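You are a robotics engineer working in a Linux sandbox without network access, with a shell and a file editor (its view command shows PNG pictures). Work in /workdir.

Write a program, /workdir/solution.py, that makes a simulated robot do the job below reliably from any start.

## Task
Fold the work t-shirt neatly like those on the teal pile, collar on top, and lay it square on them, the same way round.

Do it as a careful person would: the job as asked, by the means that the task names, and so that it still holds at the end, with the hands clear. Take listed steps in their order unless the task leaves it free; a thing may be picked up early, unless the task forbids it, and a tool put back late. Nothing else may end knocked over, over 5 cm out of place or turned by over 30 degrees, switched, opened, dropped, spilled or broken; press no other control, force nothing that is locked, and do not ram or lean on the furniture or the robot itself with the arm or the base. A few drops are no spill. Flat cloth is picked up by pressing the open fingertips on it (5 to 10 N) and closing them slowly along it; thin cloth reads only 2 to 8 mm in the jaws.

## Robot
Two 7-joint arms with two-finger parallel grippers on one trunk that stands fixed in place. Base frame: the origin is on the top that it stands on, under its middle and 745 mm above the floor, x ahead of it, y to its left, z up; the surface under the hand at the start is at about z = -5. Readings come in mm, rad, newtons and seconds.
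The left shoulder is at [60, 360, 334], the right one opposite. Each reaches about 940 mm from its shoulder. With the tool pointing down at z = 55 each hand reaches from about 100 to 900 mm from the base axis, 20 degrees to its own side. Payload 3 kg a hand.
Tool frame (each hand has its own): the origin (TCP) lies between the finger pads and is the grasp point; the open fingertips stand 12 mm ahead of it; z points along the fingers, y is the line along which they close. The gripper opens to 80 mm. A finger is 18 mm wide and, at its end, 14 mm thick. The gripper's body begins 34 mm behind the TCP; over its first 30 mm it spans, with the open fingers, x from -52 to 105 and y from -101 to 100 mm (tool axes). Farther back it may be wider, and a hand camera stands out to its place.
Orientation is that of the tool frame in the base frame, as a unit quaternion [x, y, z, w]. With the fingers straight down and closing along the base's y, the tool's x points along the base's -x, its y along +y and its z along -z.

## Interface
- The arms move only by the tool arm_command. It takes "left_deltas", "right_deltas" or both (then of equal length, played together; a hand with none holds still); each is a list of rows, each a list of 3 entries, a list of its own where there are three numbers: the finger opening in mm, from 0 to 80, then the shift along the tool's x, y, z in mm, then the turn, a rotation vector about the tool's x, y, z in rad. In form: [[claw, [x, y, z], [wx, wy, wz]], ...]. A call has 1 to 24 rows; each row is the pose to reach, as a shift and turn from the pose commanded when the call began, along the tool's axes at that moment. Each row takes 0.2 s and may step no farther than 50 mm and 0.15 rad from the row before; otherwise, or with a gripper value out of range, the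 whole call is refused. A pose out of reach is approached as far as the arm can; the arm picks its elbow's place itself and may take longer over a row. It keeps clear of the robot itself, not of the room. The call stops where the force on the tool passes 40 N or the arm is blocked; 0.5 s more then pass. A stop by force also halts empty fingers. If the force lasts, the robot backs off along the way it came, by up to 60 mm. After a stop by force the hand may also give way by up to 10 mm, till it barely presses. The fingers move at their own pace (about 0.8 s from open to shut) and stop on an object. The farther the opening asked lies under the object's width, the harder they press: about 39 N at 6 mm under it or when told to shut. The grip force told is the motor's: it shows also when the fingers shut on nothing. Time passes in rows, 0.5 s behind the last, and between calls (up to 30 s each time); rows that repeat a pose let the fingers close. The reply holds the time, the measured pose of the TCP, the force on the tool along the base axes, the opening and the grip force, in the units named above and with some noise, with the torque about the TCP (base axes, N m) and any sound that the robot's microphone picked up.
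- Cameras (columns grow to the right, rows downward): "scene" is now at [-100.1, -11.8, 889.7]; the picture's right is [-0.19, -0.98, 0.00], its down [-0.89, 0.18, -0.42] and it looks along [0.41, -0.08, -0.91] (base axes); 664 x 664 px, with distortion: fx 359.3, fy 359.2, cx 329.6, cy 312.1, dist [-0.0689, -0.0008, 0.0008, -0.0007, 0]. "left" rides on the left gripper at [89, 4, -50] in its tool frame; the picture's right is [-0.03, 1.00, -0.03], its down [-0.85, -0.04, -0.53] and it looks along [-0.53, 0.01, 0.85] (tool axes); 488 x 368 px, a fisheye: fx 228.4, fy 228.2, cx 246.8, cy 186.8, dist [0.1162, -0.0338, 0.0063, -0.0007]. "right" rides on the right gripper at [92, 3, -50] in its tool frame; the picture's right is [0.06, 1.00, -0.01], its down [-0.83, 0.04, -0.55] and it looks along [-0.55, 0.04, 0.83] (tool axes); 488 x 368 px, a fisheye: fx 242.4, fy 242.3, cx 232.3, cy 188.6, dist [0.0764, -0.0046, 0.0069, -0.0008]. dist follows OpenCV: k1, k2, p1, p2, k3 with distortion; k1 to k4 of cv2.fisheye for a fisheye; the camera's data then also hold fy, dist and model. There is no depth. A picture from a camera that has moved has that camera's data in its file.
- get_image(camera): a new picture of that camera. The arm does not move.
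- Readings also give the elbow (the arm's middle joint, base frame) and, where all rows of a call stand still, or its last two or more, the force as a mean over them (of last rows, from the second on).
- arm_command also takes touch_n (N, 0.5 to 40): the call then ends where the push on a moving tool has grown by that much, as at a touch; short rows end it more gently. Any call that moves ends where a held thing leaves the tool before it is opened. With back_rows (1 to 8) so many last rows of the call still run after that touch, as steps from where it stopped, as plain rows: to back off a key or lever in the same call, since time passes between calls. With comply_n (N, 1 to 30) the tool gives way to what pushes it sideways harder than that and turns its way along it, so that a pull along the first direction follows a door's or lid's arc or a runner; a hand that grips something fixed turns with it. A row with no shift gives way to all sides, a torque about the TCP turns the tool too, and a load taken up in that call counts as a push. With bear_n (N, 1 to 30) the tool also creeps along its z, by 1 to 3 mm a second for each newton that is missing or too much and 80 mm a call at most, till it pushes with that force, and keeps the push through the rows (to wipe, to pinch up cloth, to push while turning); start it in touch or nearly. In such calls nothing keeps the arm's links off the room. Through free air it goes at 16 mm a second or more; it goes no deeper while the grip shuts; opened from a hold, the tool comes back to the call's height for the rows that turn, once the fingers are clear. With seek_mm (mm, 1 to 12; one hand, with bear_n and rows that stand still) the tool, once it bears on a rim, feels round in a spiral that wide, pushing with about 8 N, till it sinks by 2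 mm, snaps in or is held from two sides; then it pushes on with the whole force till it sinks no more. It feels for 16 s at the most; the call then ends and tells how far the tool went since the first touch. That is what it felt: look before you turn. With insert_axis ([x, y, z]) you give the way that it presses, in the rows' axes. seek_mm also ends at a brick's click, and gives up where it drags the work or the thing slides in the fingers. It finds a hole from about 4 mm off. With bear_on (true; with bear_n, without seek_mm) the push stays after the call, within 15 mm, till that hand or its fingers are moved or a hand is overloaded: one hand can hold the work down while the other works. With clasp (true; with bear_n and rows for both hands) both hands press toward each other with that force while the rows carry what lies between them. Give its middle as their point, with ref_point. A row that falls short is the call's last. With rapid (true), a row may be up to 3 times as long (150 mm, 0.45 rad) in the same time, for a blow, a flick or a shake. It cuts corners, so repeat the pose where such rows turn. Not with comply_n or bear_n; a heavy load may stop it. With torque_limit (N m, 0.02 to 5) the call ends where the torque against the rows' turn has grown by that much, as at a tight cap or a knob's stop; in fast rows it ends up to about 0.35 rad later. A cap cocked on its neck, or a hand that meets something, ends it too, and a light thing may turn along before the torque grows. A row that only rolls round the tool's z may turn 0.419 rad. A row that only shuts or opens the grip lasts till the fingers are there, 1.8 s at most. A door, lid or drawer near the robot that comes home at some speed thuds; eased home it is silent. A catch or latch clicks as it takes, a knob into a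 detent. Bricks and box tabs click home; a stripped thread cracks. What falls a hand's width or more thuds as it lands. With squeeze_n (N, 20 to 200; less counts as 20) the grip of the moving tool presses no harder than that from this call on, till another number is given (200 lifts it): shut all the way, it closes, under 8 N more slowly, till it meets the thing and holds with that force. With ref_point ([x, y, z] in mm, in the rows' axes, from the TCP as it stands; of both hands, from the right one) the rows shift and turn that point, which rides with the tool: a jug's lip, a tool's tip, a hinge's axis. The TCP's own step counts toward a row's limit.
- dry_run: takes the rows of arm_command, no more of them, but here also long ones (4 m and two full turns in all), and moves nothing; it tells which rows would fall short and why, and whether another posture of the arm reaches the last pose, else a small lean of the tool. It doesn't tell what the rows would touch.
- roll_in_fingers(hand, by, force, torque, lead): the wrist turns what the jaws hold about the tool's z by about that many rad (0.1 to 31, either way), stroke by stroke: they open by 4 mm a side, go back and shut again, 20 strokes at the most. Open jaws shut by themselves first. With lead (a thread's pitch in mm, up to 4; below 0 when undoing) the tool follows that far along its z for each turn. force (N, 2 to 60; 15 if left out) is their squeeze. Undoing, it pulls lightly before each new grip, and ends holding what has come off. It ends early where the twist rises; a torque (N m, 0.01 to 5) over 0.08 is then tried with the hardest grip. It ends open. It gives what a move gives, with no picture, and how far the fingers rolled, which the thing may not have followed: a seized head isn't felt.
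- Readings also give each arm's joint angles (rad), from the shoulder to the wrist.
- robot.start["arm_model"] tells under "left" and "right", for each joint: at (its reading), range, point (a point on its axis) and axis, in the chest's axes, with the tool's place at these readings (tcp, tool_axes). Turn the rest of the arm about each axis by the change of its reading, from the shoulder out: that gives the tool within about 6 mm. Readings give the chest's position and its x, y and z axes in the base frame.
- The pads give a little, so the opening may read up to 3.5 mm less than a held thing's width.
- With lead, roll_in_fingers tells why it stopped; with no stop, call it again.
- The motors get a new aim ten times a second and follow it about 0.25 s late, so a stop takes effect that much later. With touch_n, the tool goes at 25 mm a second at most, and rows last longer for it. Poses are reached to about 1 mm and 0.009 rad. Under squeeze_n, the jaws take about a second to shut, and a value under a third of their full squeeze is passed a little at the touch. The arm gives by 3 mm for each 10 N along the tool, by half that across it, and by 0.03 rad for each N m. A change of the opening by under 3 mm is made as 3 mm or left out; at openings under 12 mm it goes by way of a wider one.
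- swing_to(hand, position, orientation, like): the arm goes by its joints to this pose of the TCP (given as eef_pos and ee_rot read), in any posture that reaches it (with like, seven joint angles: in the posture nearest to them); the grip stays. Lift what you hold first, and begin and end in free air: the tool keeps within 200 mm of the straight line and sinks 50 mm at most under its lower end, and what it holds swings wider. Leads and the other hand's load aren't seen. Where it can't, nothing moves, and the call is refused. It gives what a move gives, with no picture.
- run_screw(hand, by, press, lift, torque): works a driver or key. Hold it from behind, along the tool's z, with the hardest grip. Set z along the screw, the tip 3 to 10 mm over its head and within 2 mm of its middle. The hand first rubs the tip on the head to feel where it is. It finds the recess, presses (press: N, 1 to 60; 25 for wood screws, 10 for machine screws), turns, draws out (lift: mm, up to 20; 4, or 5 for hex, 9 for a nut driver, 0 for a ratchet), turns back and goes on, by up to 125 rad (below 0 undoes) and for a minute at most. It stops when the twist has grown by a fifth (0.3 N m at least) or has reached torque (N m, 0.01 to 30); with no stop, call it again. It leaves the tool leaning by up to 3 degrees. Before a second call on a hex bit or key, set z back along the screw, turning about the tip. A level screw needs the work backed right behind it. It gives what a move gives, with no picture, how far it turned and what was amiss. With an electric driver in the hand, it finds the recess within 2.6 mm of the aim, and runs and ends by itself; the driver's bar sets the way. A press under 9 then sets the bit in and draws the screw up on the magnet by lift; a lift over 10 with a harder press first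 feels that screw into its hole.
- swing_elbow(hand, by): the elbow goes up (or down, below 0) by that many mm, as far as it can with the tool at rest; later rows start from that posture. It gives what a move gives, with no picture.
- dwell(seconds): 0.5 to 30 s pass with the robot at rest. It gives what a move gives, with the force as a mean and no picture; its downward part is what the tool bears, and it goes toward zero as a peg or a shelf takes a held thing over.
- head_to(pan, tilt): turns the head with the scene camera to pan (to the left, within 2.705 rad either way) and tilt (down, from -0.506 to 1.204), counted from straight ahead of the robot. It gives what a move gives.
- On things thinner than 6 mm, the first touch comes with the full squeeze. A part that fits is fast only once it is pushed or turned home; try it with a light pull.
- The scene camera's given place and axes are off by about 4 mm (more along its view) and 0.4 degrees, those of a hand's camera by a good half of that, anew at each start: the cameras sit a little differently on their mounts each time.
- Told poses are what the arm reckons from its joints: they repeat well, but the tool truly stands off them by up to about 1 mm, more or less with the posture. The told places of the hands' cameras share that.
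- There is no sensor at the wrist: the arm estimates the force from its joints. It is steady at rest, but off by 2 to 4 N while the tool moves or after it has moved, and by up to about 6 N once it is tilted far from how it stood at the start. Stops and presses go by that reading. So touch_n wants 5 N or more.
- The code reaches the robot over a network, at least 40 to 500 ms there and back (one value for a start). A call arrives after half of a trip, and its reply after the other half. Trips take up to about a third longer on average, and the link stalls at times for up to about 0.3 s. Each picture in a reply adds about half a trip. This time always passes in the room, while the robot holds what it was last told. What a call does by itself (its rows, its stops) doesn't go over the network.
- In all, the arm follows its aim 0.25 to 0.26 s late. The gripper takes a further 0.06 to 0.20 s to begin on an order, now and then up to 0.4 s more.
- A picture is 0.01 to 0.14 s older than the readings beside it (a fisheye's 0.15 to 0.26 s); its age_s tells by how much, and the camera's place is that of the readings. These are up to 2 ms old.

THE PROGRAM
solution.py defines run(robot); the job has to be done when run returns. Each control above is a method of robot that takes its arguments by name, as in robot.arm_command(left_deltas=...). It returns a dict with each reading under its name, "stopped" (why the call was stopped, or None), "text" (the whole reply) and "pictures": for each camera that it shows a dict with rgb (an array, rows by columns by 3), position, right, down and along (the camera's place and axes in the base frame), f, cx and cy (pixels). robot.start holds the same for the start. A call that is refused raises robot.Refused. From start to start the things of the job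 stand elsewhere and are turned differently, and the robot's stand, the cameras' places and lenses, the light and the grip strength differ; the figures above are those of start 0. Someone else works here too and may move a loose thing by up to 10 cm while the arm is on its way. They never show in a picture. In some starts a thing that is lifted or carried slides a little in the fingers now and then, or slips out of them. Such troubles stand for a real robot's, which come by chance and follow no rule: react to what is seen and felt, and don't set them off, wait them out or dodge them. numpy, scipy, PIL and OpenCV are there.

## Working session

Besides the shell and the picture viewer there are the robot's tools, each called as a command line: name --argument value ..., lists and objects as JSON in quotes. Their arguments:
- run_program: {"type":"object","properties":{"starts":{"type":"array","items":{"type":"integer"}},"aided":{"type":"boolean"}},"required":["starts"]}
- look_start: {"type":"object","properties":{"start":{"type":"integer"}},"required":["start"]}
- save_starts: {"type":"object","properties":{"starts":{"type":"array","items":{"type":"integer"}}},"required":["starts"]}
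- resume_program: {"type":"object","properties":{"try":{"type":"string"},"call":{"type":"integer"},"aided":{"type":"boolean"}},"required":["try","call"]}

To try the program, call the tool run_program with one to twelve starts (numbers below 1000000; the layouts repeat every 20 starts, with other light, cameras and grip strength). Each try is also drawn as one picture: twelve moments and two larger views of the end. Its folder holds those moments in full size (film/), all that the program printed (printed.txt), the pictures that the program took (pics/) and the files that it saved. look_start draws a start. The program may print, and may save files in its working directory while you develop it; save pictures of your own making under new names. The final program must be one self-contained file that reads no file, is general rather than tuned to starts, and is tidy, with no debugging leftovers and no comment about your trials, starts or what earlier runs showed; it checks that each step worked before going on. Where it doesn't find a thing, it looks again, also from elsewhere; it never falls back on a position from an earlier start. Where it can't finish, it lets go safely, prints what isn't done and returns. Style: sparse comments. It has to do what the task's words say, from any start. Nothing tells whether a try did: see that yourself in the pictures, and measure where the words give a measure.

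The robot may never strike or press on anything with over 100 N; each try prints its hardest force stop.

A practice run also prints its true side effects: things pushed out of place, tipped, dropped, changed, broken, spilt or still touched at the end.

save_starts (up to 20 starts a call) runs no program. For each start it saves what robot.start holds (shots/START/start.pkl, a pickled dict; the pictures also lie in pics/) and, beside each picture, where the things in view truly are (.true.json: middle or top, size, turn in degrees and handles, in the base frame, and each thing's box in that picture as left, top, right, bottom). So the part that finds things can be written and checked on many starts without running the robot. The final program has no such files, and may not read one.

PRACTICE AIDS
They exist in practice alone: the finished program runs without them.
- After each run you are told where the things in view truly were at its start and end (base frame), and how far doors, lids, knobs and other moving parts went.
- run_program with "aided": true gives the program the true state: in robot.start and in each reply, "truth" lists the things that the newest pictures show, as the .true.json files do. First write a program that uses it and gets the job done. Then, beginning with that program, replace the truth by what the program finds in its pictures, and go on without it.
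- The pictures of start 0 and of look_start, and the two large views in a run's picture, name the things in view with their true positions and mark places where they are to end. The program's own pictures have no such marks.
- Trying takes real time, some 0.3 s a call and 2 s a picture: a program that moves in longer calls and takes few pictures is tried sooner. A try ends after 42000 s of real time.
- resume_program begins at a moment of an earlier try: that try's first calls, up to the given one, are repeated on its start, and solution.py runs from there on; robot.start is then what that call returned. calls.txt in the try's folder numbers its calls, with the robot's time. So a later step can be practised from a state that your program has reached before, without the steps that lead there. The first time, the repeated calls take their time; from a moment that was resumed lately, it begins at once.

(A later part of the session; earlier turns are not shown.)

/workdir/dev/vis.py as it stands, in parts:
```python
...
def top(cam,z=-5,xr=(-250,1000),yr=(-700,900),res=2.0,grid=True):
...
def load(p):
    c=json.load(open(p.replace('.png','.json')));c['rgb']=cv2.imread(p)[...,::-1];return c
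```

View /workdir/pics/t.png

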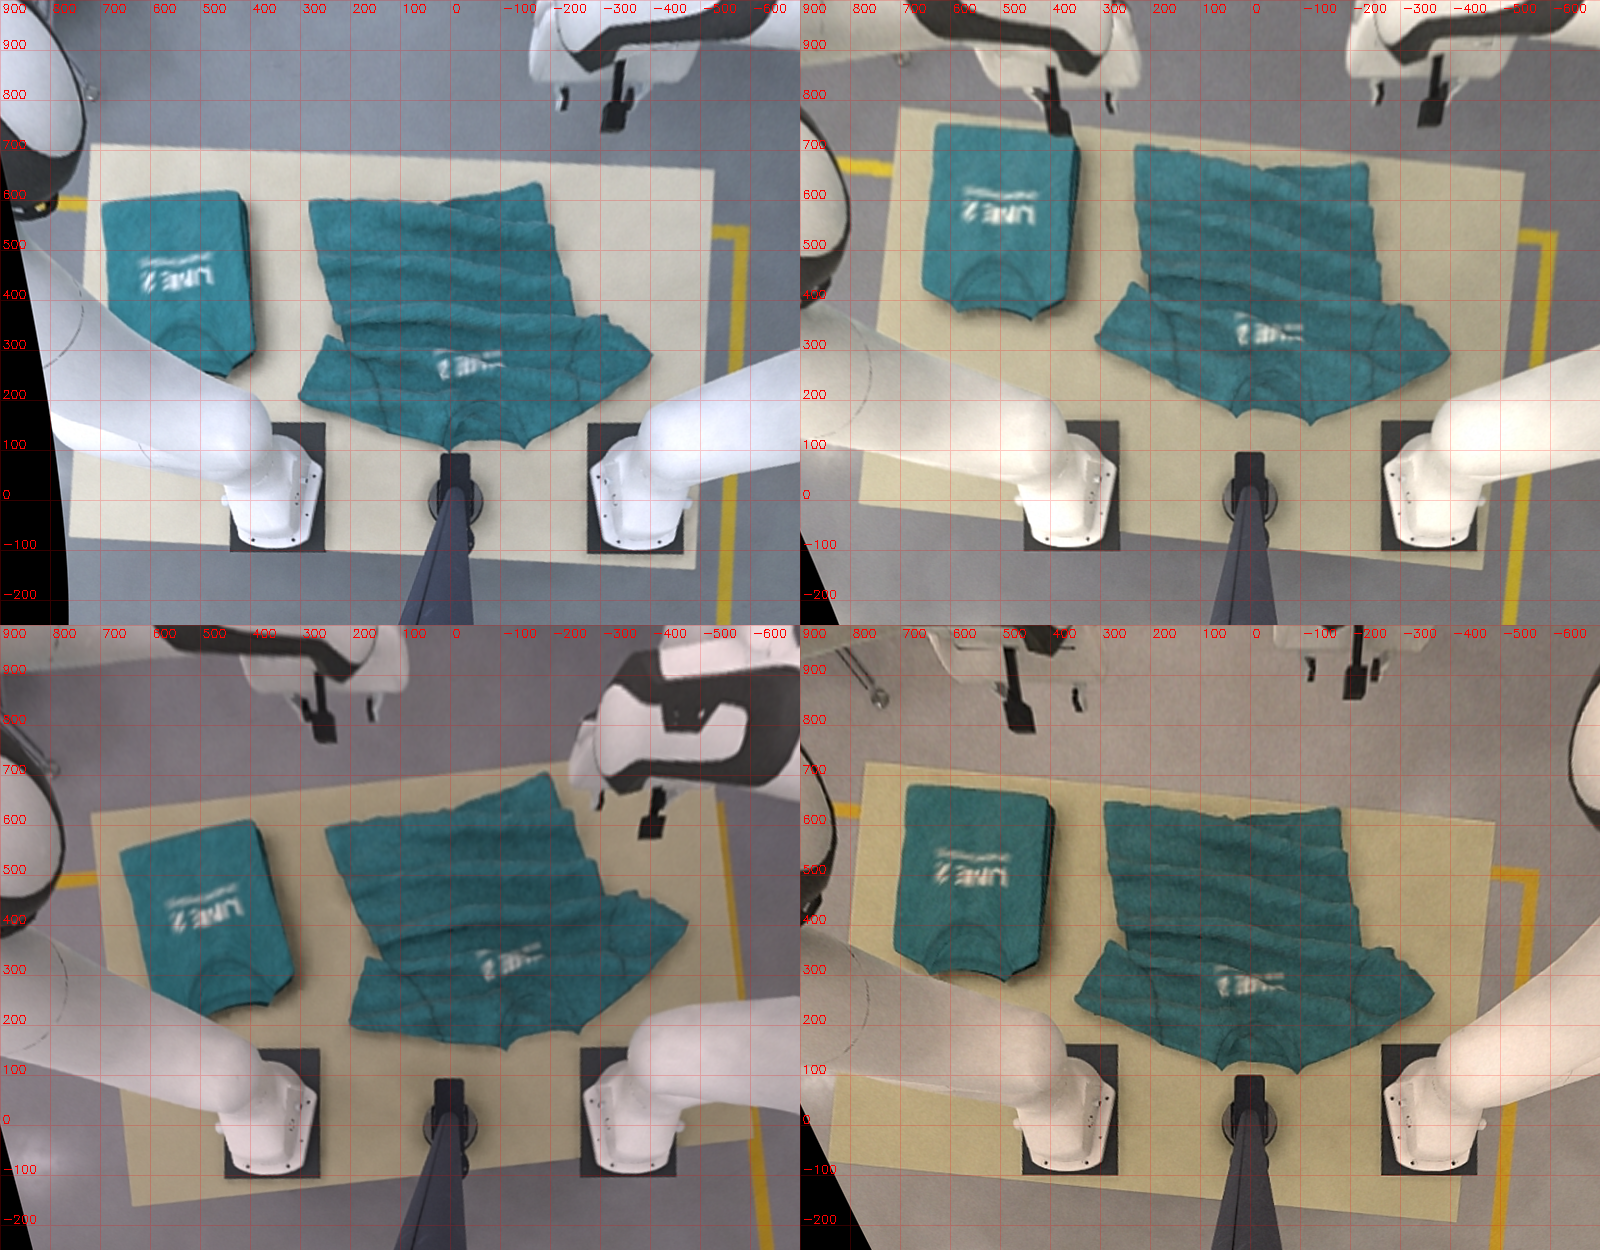

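```bash
cd /workdir && cat > dev/lib0.py <<'EOF'
import time, json
import numpy as np, cv2
from scipy.spatial.transform import Rotation as Rot, Slerp
HANDS=('left','right')
DOWN=Rot.from_quat([0,1,0,0])
def ori(yaw=0.,lean=0.,lean_dir=0.):
    """fingers down, turned by yaw (deg); fingertips lean toward lean_dir by lean"""
    a=np.radians(lean_dir)
    return Rot.from_rotvec(np.radians(lean)*np.array([np.sin(a),-np.cos(a),0]))*Rot.from_euler('z',yaw,degrees=True)*DOWN
class Bot:
    def __init__(s,robot):
        s.r=robot;s.last=robot.start;s.p={};s.R={};s.g={}
        for h in HANDS:
            s.sync(h);s.g[h]=80. if s.last[h+'_opening']>70 else (0. if s.last[h+'_gripper_force']>5 else s.last[h+'_opening'])
    def sync(s,h):
        s.p[h]=np.array(s.last[h+'_eef_pos'],float);s.R[h]=Rot.from_quat(s.last[h+'_ee_rot'])
    def show(s,tag=''):
        l=s.last
        print(tag,'t',l['time_s'],'stop',l['stopped'],*[f"| {h[0]} {l[h+'_eef_pos']} F{l[h+'_force']} o{l[h+'_opening']} g{l[h+'_gripper_force']}" for h in HANDS])
    def rows(s,h,poses):
        Ri=s.R[h].inv()
        return [[float(g),[float(v) for v in Ri.apply(p-s.p[h])],[float(v) for v in (Ri*R).as_rotvec()]] for p,R,g in poses]
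    def play(s,tracks,**kw):
        n=len(next(iter(tracks.values())))
        for i in range(0,n,24):
            s.last=s.r.arm_command(**{h+'_deltas':s.rows(h,t[i:i+24]) for h,t in tracks.items()},**kw)
            for h,t in tracks.items():
                s.p[h],s.R[h],s.g[h]=t[i:i+24][-1]
                if s.last['stopped'] or 'bear_n' in kw or np.linalg.norm(s.p[h]-s.last[h+'_eef_pos'])>6: s.sync(h)
            if s.last['stopped']: return False
        return True
    def move(s,step=40.,turn=.13,**kw):
        """hand=[(p,R,g),...] waypoints, None keeps"""
        ways={h:kw.pop(h) for h in HANDS if h in kw}
        ways={h:(w if isinstance(w,list) else [w]) for h,w in ways.items()}
        cur={h:(s.p[h],s.R[h],s.g[h]) for h in ways};tr={h:[] for h in ways}
        for k in range(len(next(iter(ways.values())))):
            nx={}
            for h in ways:
                w=tuple(ways[h][k])+(None,None)
                nx[h]=(cur[h][0] if w[0] is None else np.array(w[0],float),cur[h][1] if w[1] is None else w[1],cur[h][2] if w[2] is None else w[2])
            n=int(np.ceil(max([1]+[max(np.linalg.norm(nx[h][0]-cur[h][0])/step,(cur[h][1].inv()*nx[h][1]).magnitude()/turn) for h in ways])))
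            for h in ways:
                rv=(cur[h][1].inv()*nx[h][1]).as_rotvec()
                for i in range(1,n+1):
                    f=i/n;tr[h].append((cur[h][0]+f*(nx[h][0]-cur[h][0]),cur[h][1]*Rot.from_rotvec(f*rv),cur[h][2]+f*(nx[h][2]-cur[h][2])))
            cur=nx
        return s.play(tr,**kw)
    def grip(s,n=5,hold=2,**kw):
        gs={h:kw.pop(h) for h in HANDS if h in kw}
        return s.play({h:[(s.p[h],s.R[h],s.g[h]+(g-s.g[h])*min(1,(i+1)/n)) for i in range(n+hold)] for h,g in gs.items()},**kw)
    def pic(s,c='scene'):
        r=s.r.get_image(camera=c)
        for t in r.get('truth',[]) or []:
            if t['name']=='work t-shirt' and c=='scene': print('   TRUTH',t)
        return r['pictures'][c]
EOF
cat > dev/e1.py <<'EOF'
def run(robot):
    b=Bot(robot);t0=time.time()
    print(robot.start.get('truth'))
    b.move(left=((420,500,200),ori()),right=((330,-60,170),ori()));b.show();print(b.last['text'],list(b.last['pictures']),time.time()-t0)
    b.pic('left');b.pic('right')
    L=np.array([232,100,0.]);R=np.array([205,-190,0.])
    b.move(left=(L+[0,0,60],ori(),40),right=(R+[0,0,60],ori(),40));b.show();print(time.time()-t0)
    for h,P in (('left',L),('right',R)):
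        b.move(**{h:(P+[0,0,-10],)},step=5,touch_n=6);b.show('touch');print(b.last['text'],time.time()-t0)
    b.pic('left')
    b.grip(n=10,left=0,right=0,bear_n=7);b.show('pinch');print(b.last['text'],time.time()-t0)
    b.pic('left');b.pic('right')
    b.move(left=(L+[30,0,150],),right=(R+[30,0,150],),step=20);b.show();print(time.time()-t0)
    b.pic('left');b.pic('right');b.pic()
    b.move(left=((450,146,780),ori(0,45)),right=((450,-146,780),ori(0,45)),step=30);b.show();print(time.time()-t0)
    b.pic('left');b.pic('right');b.pic()
EOF
cat dev/lib0.py dev/e1.py > solution.py
```

```text
(no output)
```

run_program --starts '[3]' --aided true

```text
start 3: the program crashed; ended at 8 s after 6 calls; force stops 0; side effects: none; picture: runs/003_start3/film.png
truly, at the start (base frame, mm): work t-shirt middle [409.0, -31.0, 4.0], its own corners (two of the hem, then the upper outer ends) [[659.0, -236.0, -4.0], [696.0, 225.0, 7.0], [297.0, 287.0, 8.0], [270.0, -382.0, 1.0]], the middle of its top edge [177.0, -48.0, -4.0], 72% lying open; folded work t-shirt middle [537.0, 483.0, 24.0], turned 85.0 degrees; folded work t-shirt middle [532.0, 491.0, 3.0], turned 83.0 degrees
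truly, at the end (base frame, mm): work t-shirt middle [409.0, -31.0, 4.0], its own corners (two of the hem, then the upper outer ends) [[659.0, -236.0, -4.0], [696.0, 225.0, 7.0], [297.0, 287.0, 8.0], [270.0, -382.0, 1.0]], the middle of its top edge [177.0, -48.0, -4.0], 72% lying open; folded work t-shirt middle [537.0, 483.0, 24.0], turned 85.0 degrees; folded work t-shirt middle [532.0, 491.0, 3.0], turned 83.0 degrees
neck': [177.0, -48.0, -4.0]}, {'name': 'folded work t-shirt', 'centre': [537.0, 483.0, 24.0], 'size': [286.0, 372.0, 20.0], 'yaw': 85.0, 'tilt': 0, 'foot_top_z': [14.0, 33.0]}, {'name': 'folded work t-shirt', 'centre': [532.0, 491.0, 3.0], 'size': [286.0, 372.0, 20.0], 'yaw': 83.0, 'tilt': 0, 'foot_top_z': [-9.0, 16.0]}]
 t 2.3 stop None | l [419.7, 500.2, 200.7] F[1.1, -1.8, -0.1] o80.0 g0.0 | r [330.2, -59.8, 169.8] F[-0.9, -2.3, -0.6] o80.0 g0.1
time_s: 2.3
left_eef_pos: [419.7, 500.2, 200.7]
left_ee_rot: [0.001, 1.0, -0.002, 0.0]
left_force: [1.1, -1.8, -0.1]
left_wrist_torque: [0.37, 0.23, -0.3]
left_opening: 80.0
left_gripper_force: 0.0
left_joint angles: [-0.138, -0.271, -0.25, 2.744, -0.103, 0.663, -0.298]
left_elbow: [49.9, 378.8, 659.9]
right_eef_pos: [330.2, -59.8, 169.8]
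right_ee_rot: [0.0, 1.0, -0.001, 0.002]
right_force: [-0.9, -2.3, -0.6]
right_wrist_torque: [0.28, -0.2, 0.22]
right_opening: 80.0
right_gripper_force: 0.1
right_joint angles: [0.419, -0.14, 0.438, 2.707, 0.105, 0.562, 0.763]
right_elbow: [73.2, -316.0, 657.0]
left joints allow a turn about the tool's z of: [4.014, -2.443]
right joints allow a turn about the tool's z of: [1.396, -4.538]
chest position: [0.1, 0.0, 333.7]
chest axes: [[1.0, 0.0, 0.0], [0.0, 1.0, 0.0], [0.0, 0.0, 1.0]]
head pan, tilt: [-0.026, 1.068] [] 1.2663159370422363
 t 5.8 stop None | l [334.9, 318.6, 136.4] F[-0.4, -1.2, -0.7] o60.0 g0.1 | r [267.5, -124.9, 115.2] F[0.0, 0.3, 0.1] o60.0 g0.0
4.351516962051392
Traceback (most recent call last):
  File "solution.py", line 65, in run
    b.move(**{h:(P+[0,0,-10],)},step=5,touch_n=6);b.show('touch');print(b.last['text'],time.time()-t0)
    ~~~~~~^^^^^^^^^^^^^^^^^^^^^^^^^^^^^^^^^^^^^^^
  File "solution.py", line 48, in move
    return s.play(tr,**kw)
           ~~~~~~^^^^^^^^^
  File "solution.py", line 26, in play
    s.last=s.r.arm_command(**{h+'_deltas':s.rows(h,t[i:i+24]) for h,t in tracks.items()},**kw)
           ~~~~~~~~~~~~~~~^^^^^^^^^^^^^^^^^^^^^^^^^^^^^^^^^^^^^^^^^^^^^^^^^^^^^^^^^^^^^^^^^^^^
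Refused: row 1 steps farther than a row can; nothing moved
```

```bash
cd /workdir && ls -R runs/003_start3 | head -40; cat runs/003_start3/calls.txt | cut -c1-600; python3 -c "
import cv2,numpy as np,glob
f=sorted(glob.glob('runs/003_start3/pics/*.png'));print(f)
ims=[cv2.resize(cv2.imread(x),None,fx=2,fy=2,interpolation=cv2.INTER_CUBIC) for x in f[-2:]]
cv2.imwrite('pics/t.png',np.hstack(ims))"
```

```text
runs/003_start3:
calls.txt
film
film.png
pics
printed.txt
solution.py

runs/003_start3/film:
00_0s.png
01_0s.png
02_0s.png
03_6s.png
04_6s.png
05_6s.png
06_6s.png
07_6s.png
08_6s.png
09_8s.png
10_8s.png
11_8s.png

runs/003_start3/pics:
000_left.json
000_left.png
000_right.json
000_right.png
000_scene.json
000_scene.png
002_left.json
002_left.png
003_right.json
003_right.png
1 2.3 s arm_command
2 2.5 s get_image
3 2.8 s get_image
4 5.8 s arm_command
5 7.3 s arm_command
['runs/003_start3/pics/000_left.png', 'runs/003_start3/pics/000_right.png', 'runs/003_start3/pics/000_scene.png', 'runs/003_start3/pics/002_left.png', 'runs/003_start3/pics/003_right.png']
```

View /workdir/runs/003_start3/film.png

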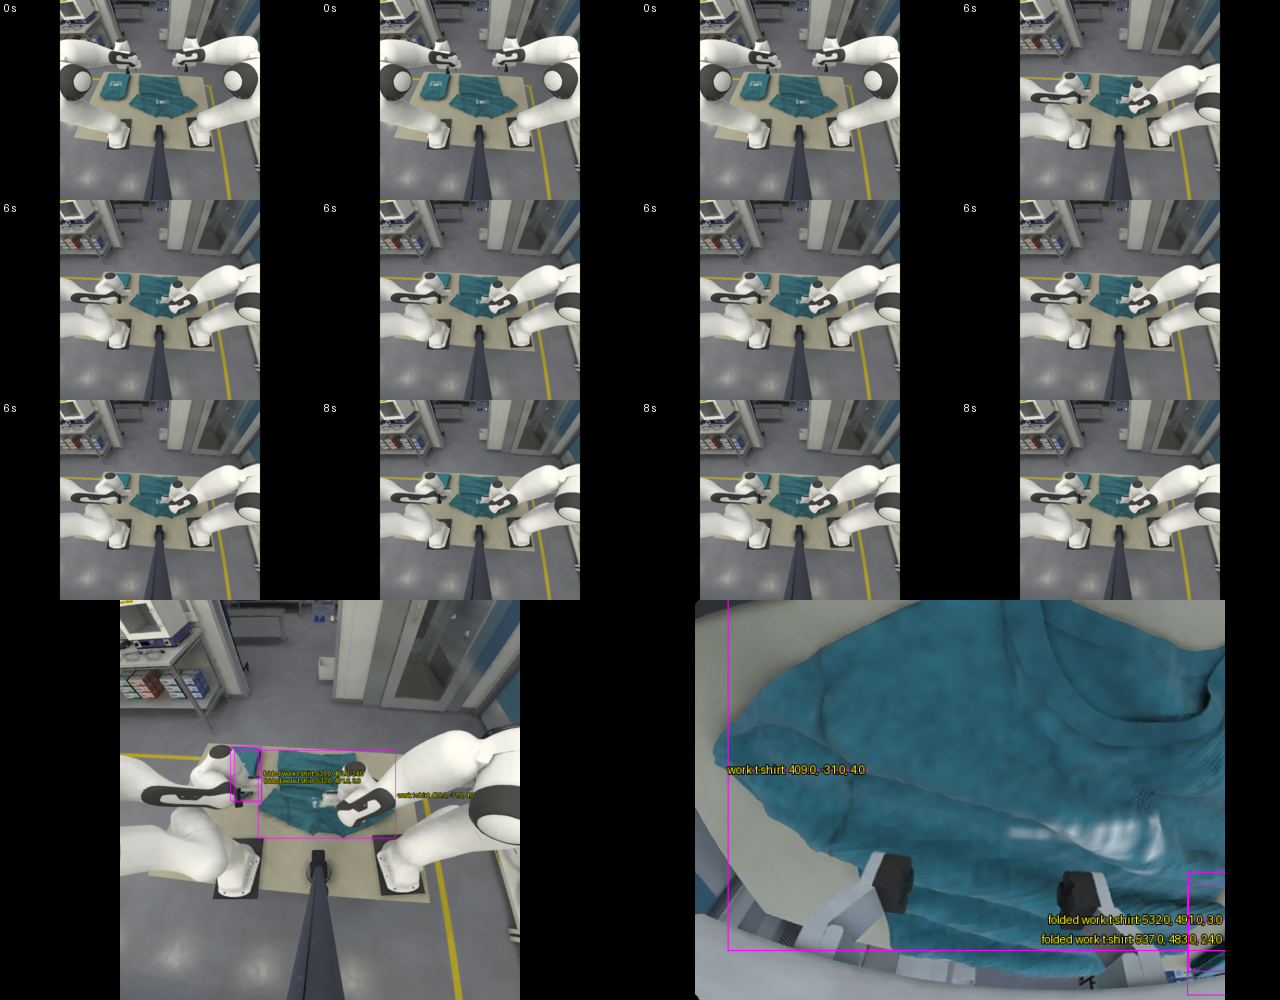

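View /workdir/pics/t.png

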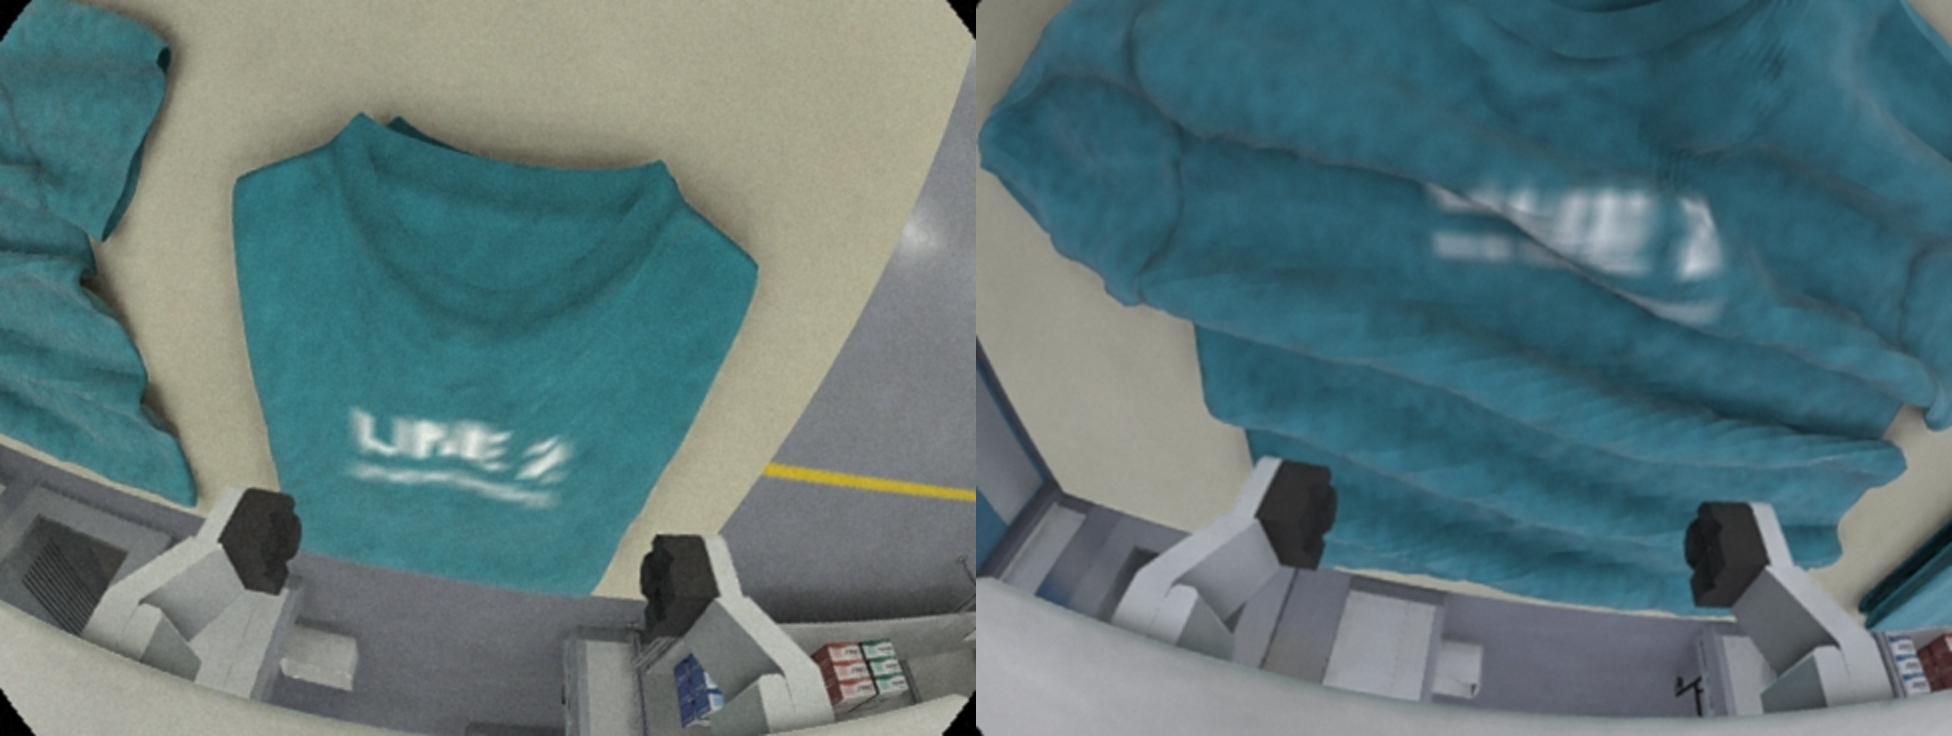

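```bash
cd /workdir && python3 - <<'EOF'
s=open('dev/lib0.py').read()
s=s.replace("""                if s.last['stopped'] or 'bear_n' in kw or np.linalg.norm(s.p[h]-s.last[h+'_eef_pos'])>6: s.sync(h)
            if s.last['stopped']: return False
""","""                off=np.linalg.norm(s.p[h]-s.last[h+'_eef_pos'])>8 and 'bear_n' not in kw and not s.last['stopped']
                if off: short=True;print('SHORT',h,s.p[h],s.last[h+'_eef_pos'],s.last[h+'_joint angles'])
                if s.last['stopped'] or 'bear_n' in kw or off: s.sync(h)
            s.notes()
            if s.last['stopped'] or short: return False
""").replace("n=len(next(iter(tracks.values())))\n","n=len(next(iter(tracks.values())));short=False\n")
s+='''    def notes(s):
        for l in s.last['text'].split('\\n'):
            if not l.startswith(('time_s','left_','right_','left joints','right joints','chest','head pan')): print('   NOTE',l)
'''
open('dev/lib0.py','w').write(s)
EOF
cat > dev/e1.py <<'EOF'
def run(robot):
    b=Bot(robot);t0=time.time()
    L=np.array([240,105,0.]);R=np.array([215,-195,0.])
    b.move(left=(L+[0,0,60],ori(),40),right=(R+[0,0,60],ori(),40));b.show();print(time.time()-t0)
    for h,P in (('left',L),('right',R)):
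        b.move(**{h:(P+[0,0,-10],)},step=5,touch_n=6);b.show('touch');print(time.time()-t0)
    b.pic('left')
    b.grip(n=10,left=0,right=0,bear_n=7);b.show('pinch');print(time.time()-t0)
    b.pic('left');b.pic('right')
    b.move(left=(L+[60,0,150],),right=(R+[100,0,150],),step=20);b.show();print(time.time()-t0)
    b.pic('left');b.pic('right');b.pic()
    b.move(left=((500,150,780),ori(0,45)),right=((500,-150,780),ori(0,45)),step=30);b.show();print(time.time()-t0)
    b.pic('left');b.pic('right');b.pic()
EOF
cat dev/lib0.py dev/e1.py > solution.py
```

```text
(no output)
```

run_program --starts '[3]' --aided true

```text
start 3: the program ran to its end; ended at 27 s after 15 calls; force stops 0; side effects: staff tee is still touched; picture: runs/004_start3/film.png
truly, at the start (base frame, mm): work t-shirt middle [409.0, -31.0, 4.0], its own corners (two of the hem, then the upper outer ends) [[659.0, -236.0, -4.0], [696.0, 225.0, 7.0], [297.0, 287.0, 8.0], [270.0, -382.0, 1.0]], the middle of its top edge [177.0, -48.0, -4.0], 72% lying open; folded work t-shirt middle [537.0, 483.0, 24.0], turned 85.0 degrees; folded work t-shirt middle [532.0, 491.0, 3.0], turned 83.0 degrees
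truly, at the end (base frame, mm): work t-shirt middle [532.0, 4.0, 560.0], its own corners (two of the hem, then the upper outer ends) [[590.0, -158.0, 210.0], [578.0, 176.0, 230.0], [503.0, 198.0, 624.0], [491.0, -137.0, 607.0]], the middle of its top edge [489.0, -15.0, 700.0], 10% lying open
4]
SHORT right [ 215. -195.   60.] [250.4, -197.8, 81.2] [-0.344, -0.956, 1.649, 3.033, 1.574, 0.951, -0.208]
   NOTE right hand out of reach, approached as far as the arm can: row 9 (row 9: joint 4 at its end (1 is at the shoulder); short by 3.0 mm and 0.0 rad)
 t 3.8 stop None | l [269.7, 118.8, 79.4] F[2.0, -0.5, 0.3] o44.0 g0.0 | r [250.4, -197.8, 81.2] F[0.3, -0.4, -0.3] o43.7 g0.1
2.0765461921691895
   NOTE stopped in row 18 (left hand): the force on the tool changed by as much as was asked; the commanded pose now lies on the row's line, as far along as the tool got
touch t 8.0 stop stopped in row 18 (left hand): the force on the tool changed by as much as was asked; the commanded pose now lies on the row's line, as far along as the tool got | l [246.8, 108.6, 9.8] F[0.5, -0.3, 1.3] o39.8 g0.1 | r [250.7, -197.5, 81.6] F[-0.1, -0.3, -0.5] o43.7 g0.0
17.229472398757935
   NOTE stopped in row 18 (right hand): the force on the tool changed by as much as was asked; the commanded pose now lies on the row's line, as far along as the tool got
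touch t 12.3 stop stopped in row 18 (right hand): the force on the tool changed by as much as was asked; the commanded pose now lies on the row's line, as far along as the tool got | l [246.8, 108.6, 10.1] F[0.7, -0.1, 1.0] o39.8 g0.1 | r [222.1, -195.8, 8.9] F[-0.8, -0.7, 1.5] o39.7 g0.1
48.43158006668091
pinch t 16.8 stop None | l [247.1, 108.1, 9.6] F[1.6, -1.8, 6.4] o3.4 g29.4 | r [222.5, -195.9, 8.6] F[-0.1, 0.6, 6.4] o3.6 g28.9
90.7491717338562
 t 20.0 stop None | l [299.9, 105.1, 147.9] F[0.1, -1.3, -1.4] o3.4 g29.5 | r [315.7, -194.5, 147.8] F[-1.6, -1.3, -1.9] o3.6 g28.9
125.07354927062988
   TRUTH {'name': 'work t-shirt', 'centre': [423.0, -32.0, 34.0], 'corners': [[240.0, 179.0, -4.0], [257.0, -290.0, -3.0], [659.0, -236.0, -4.0], [696.0, 224.0, 7.0]], 'top_z': 150.0, 'own_corners': [[659.0, -236.0, -4.0], [696.0, 224.0, 7.0], [247.0, 155.0, 2.0], [259.0, -262.0, 0.0]], 'lies_open': 0.57, 'neck': [253.0, -61.0, 91.0]}
 t 26.4 stop None | l [500.9, 148.2, 777.4] F[0.7, -2.4, -3.0] o3.4 g29.2 | r [503.3, -151.3, 776.5] F[-2.0, -1.6, -3.5] o3.6 g28.8
184.09477162361145
   TRUTH {'name': 'work t-shirt', 'centre': [532.0, 4.0, 560.0], 'corners': [[503.0, 198.0, 624.0], [482.0, -197.0, 584.0], [581.0, -171.0, 275.0], [577.0, 197.0, 378.0]], 'top_z': 789.0, 'own_corners': [[590.0, -158.0, 210.0], [577.0, 174.0, 230.0], [503.0, 198.0, 624.0], [491.0, -137.0, 607.0]], 'lies_open': 0.1, 'neck': [489.0, -15.0, 700.0]}
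```

```bash
cd /workdir; cat $(ls -d runs/* | tail -1)/printed.txt
```

```text
SHORT left [240. 105.  60.] [269.7, 118.8, 79.4] [0.398, 0.002, 0.452, 2.967, -0.023, 0.169, 0.874]
SHORT right [ 215. -195.   60.] [250.4, -197.8, 81.2] [-0.344, -0.956, 1.649, 3.033, 1.574, 0.951, -0.208]
   NOTE right hand out of reach, approached as far as the arm can: row 9 (row 9: joint 4 at its end (1 is at the shoulder); short by 3.0 mm and 0.0 rad)
 t 3.8 stop None | l [269.7, 118.8, 79.4] F[2.0, -0.5, 0.3] o44.0 g0.0 | r [250.4, -197.8, 81.2] F[0.3, -0.4, -0.3] o43.7 g0.1
2.0765461921691895
   NOTE stopped in row 18 (left hand): the force on the tool changed by as much as was asked; the commanded pose now lies on the row's line, as far along as the tool got
touch t 8.0 stop stopped in row 18 (left hand): the force on the tool changed by as much as was asked; the commanded pose now lies on the row's line, as far along as the tool got | l [246.8, 108.6, 9.8] F[0.5, -0.3, 1.3] o39.8 g0.1 | r [250.7, -197.5, 81.6] F[-0.1, -0.3, -0.5] o43.7 g0.0
17.229472398757935
   NOTE stopped in row 18 (right hand): the force on the tool changed by as much as was asked; the commanded pose now lies on the row's line, as far along as the tool got
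touch t 12.3 stop stopped in row 18 (right hand): the force on the tool changed by as much as was asked; the commanded pose now lies on the row's line, as far along as the tool got | l [246.8, 108.6, 10.1] F[0.7, -0.1, 1.0] o39.8 g0.1 | r [222.1, -195.8, 8.9] F[-0.8, -0.7, 1.5] o39.7 g0.1
48.43158006668091
pinch t 16.8 stop None | l [247.1, 108.1, 9.6] F[1.6, -1.8, 6.4] o3.4 g29.4 | r [222.5, -195.9, 8.6] F[-0.1, 0.6, 6.4] o3.6 g28.9
90.7491717338562
 t 20.0 stop None | l [299.9, 105.1, 147.9] F[0.1, -1.3, -1.4] o3.4 g29.5 | r [315.7, -194.5, 147.8] F[-1.6, -1.3, -1.9] o3.6 g28.9
125.07354927062988
   TRUTH {'name': 'work t-shirt', 'centre': [423.0, -32.0, 34.0], 'corners': [[240.0, 179.0, -4.0], [257.0, -290.0, -3.0], [659.0, -236.0, -4.0], [696.0, 224.0, 7.0]], 'top_z': 150.0, 'own_corners': [[659.0, -236.0, -4.0], [696.0, 224.0, 7.0], [247.0, 155.0, 2.0], [259.0, -262.0, 0.0]], 'lies_open': 0.57, 'neck': [253.0, -61.0, 91.0]}
 t 26.4 stop None | l [500.9, 148.2, 777.4] F[0.7, -2.4, -3.0] o3.4 g29.2 | r [503.3, -151.3, 776.5] F[-2.0, -1.6, -3.5] o3.6 g28.8
184.09477162361145
   TRUTH {'name': 'work t-shirt', 'centre': [532.0, 4.0, 560.0], 'corners': [[503.0, 198.0, 624.0], [482.0, -197.0, 584.0], [581.0, -171.0, 275.0], [577.0, 197.0, 378.0]], 'top_z': 789.0, 'own_corners': [[590.0, -158.0, 210.0], [577.0, 174.0, 230.0], [503.0, 198.0, 624.0], [491.0, -137.0, 607.0]], 'lies_open': 0.1, 'neck': [489.0, -15.0, 700.0]}
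```

```bash
cd /workdir && cat > dev/sheet.py <<'EOF'
"""sheet.py run [cols] [first] [last]: the program's pictures in one sheet"""
import sys,glob,os,cv2,numpy as np
d=sys.argv[1];d=sorted(glob.glob('runs/*'))[int(d)] if d.startswith('-') else glob.glob(f'runs/{d}*')[0]
cols=int(sys.argv[2]) if len(sys.argv)>2 else 3
f=[x for x in sorted(glob.glob(d+'/pics/*.png')) if not os.path.basename(x).startswith('000')]
if len(sys.argv)>3: f=f[int(sys.argv[3]):int(sys.argv[4]) if len(sys.argv)>4 else None]
ims=[]
for x in f:
    im=cv2.imread(x)
    if 'scene' in x: im=im[82:582]
    im=cv2.resize(im,(560,422),interpolation=cv2.INTER_CUBIC);cv2.putText(im,os.path.basename(x),(3,14),0,.5,(0,0,255));ims.append(im)
while len(ims)%cols: ims.append(ims[0]*0)
cv2.imwrite('pics/t.png',np.vstack([np.hstack(ims[i:i+cols]) for i in range(0,len(ims),cols)]))
EOF
python3 dev/sheet.py 004
```

```text
(no output)
```

View /workdir/pics/t.png

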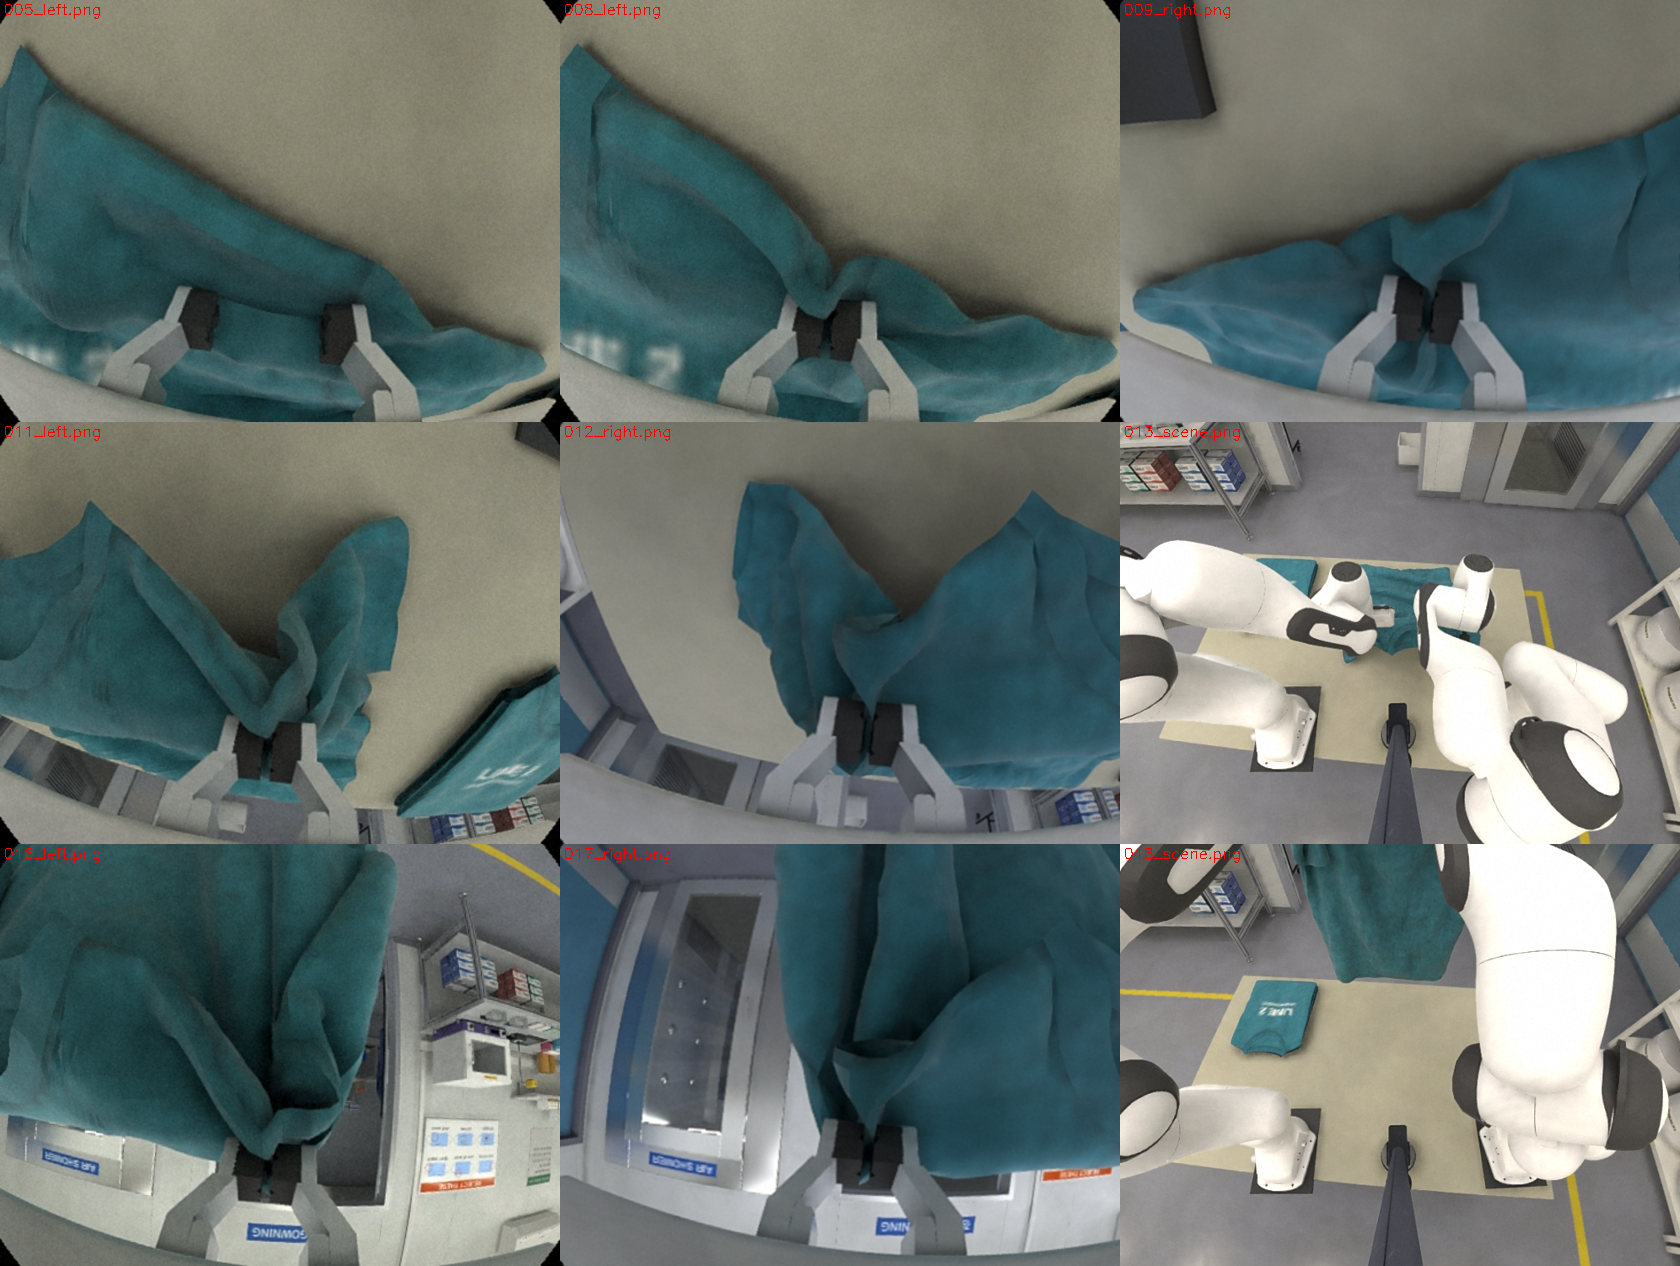

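```bash
cd /workdir && which gcc g++ cc clang; python3 -c "import numba" ; cat > dev/seg0.py <<'EOF'
import sys;sys.path.insert(0,'dev')
from vis import *
from scipy import ndimage as ndi
out=[]
for i in range(20):
    cam=pickle.load(open(f'shots/{i}/start.pkl','rb'))['pictures']['scene']
    T=json.load(open(f'shots/{i}/pics/000_scene.true.json'))['things']
    zt=T[0]['neck'][2]-2
    im=top(cam,z=zt+40,grid=False).astype(np.float32)
    b,g,r=cv2.split(cv2.GaussianBlur(im,(0,0),1))
    t=(np.minimum(g,b*1.2)-r)/(g+r+10)
    m=ndi.binary_fill_holes(t>.17)
    lab,n=ndi.label(m)
    k=lab[int((1000-500)/2),int((900-510)/2)]
    rr,cc=np.nonzero(lab==k);P=np.c_[1000-2*rr,900-2*cc].astype(np.float32)
    box=cv2.boxPoints(cv2.minAreaRect(P))
    box=box[np.argsort(box[:,1])][:2];box=box[np.argsort(box[:,0])]
    print(i,'f',cam['f'],cam['position'],'zt',zt,'teal',np.percentile(t[lab==k],[20,50]).round(2),'right edge',box.round().tolist(),np.linalg.norm(box-[60,-360],axis=1).round(),T[0]['neck'])
    if i in (3,12):
        out.append(top(cam,z=zt+8,xr=(750,100),yr=(-450,400),res=1))
cv2.imwrite('pics/t.png',np.hstack(out))
EOF
python3 dev/seg0.py
```

```text
0 f 359.3 [-100.1  -11.8  889.7] zt -5.0 teal [0.32 0.36] right edge [[237.0, 364.0], [589.0, 393.0]] [746. 920.] [124.0, -59.0, -3.0]
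1 f 330.7 [-97.1 -12.3 892.4] zt -5.0 teal [0.33 0.36] right edge [[237.0, 366.0], [601.0, 396.0]] [747. 929.] [155.0, -100.0, -3.0]
2 f 297.8 [-96.1  -7.8 892.6] zt -6.0 teal [0.27 0.3 ] right edge [[263.0, 405.0], [592.0, 291.0]] [792. 841.] [153.0, -37.0, -4.0]
3 f 315.0 [-94.1  -1.7 894.1] zt -6.0 teal [0.25 0.28] right edge [[339.0, 358.0], [690.0, 323.0]] [770. 929.] [177.0, -48.0, -4.0]which: no gcc in (/usr/local/sbin:/usr/local/bin:/usr/sbin:/usr/bin:/sbin:/bin)
which: no g++ in (/usr/local/sbin:/usr/local/bin:/usr/sbin:/usr/bin:/sbin:/bin)
which: no cc in (/usr/local/sbin:/usr/local/bin:/usr/sbin:/usr/bin:/sbin:/bin)
which: no clang in (/usr/local/sbin:/usr/local/bin:/usr/sbin:/usr/bin:/sbin:/bin)
Traceback (most recent call last):
  File "<string>", line 1, in <module>
    import numba
ModuleNotFoundError: No module named 'numba'
Traceback (most recent call last):
  File "/workdir/dev/seg0.py", line 20, in <module>
    out.append(top(cam,z=zt+8,xr=(750,100),yr=(-450,400),res=1))
               ~~~^^^^^^^^^^^^^^^^^^^^^^^^^^^^^^^^^^^^^^^^^^^^^
  File "/workdir/dev/vis.py", line 22, in top
    im=cv2.remap(np.ascontiguousarray(cam['rgb'][...,::-1]),U.astype(np.float32),V.astype(np.float32),cv2.INTER_CUBIC)
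cv2.error: OpenCV(4.12.0) /io/opencv/modules/imgproc/src/imgwarp.cpp:1703: error: (-215:Assertion failed) !_map1.empty() in function 'remap'
```

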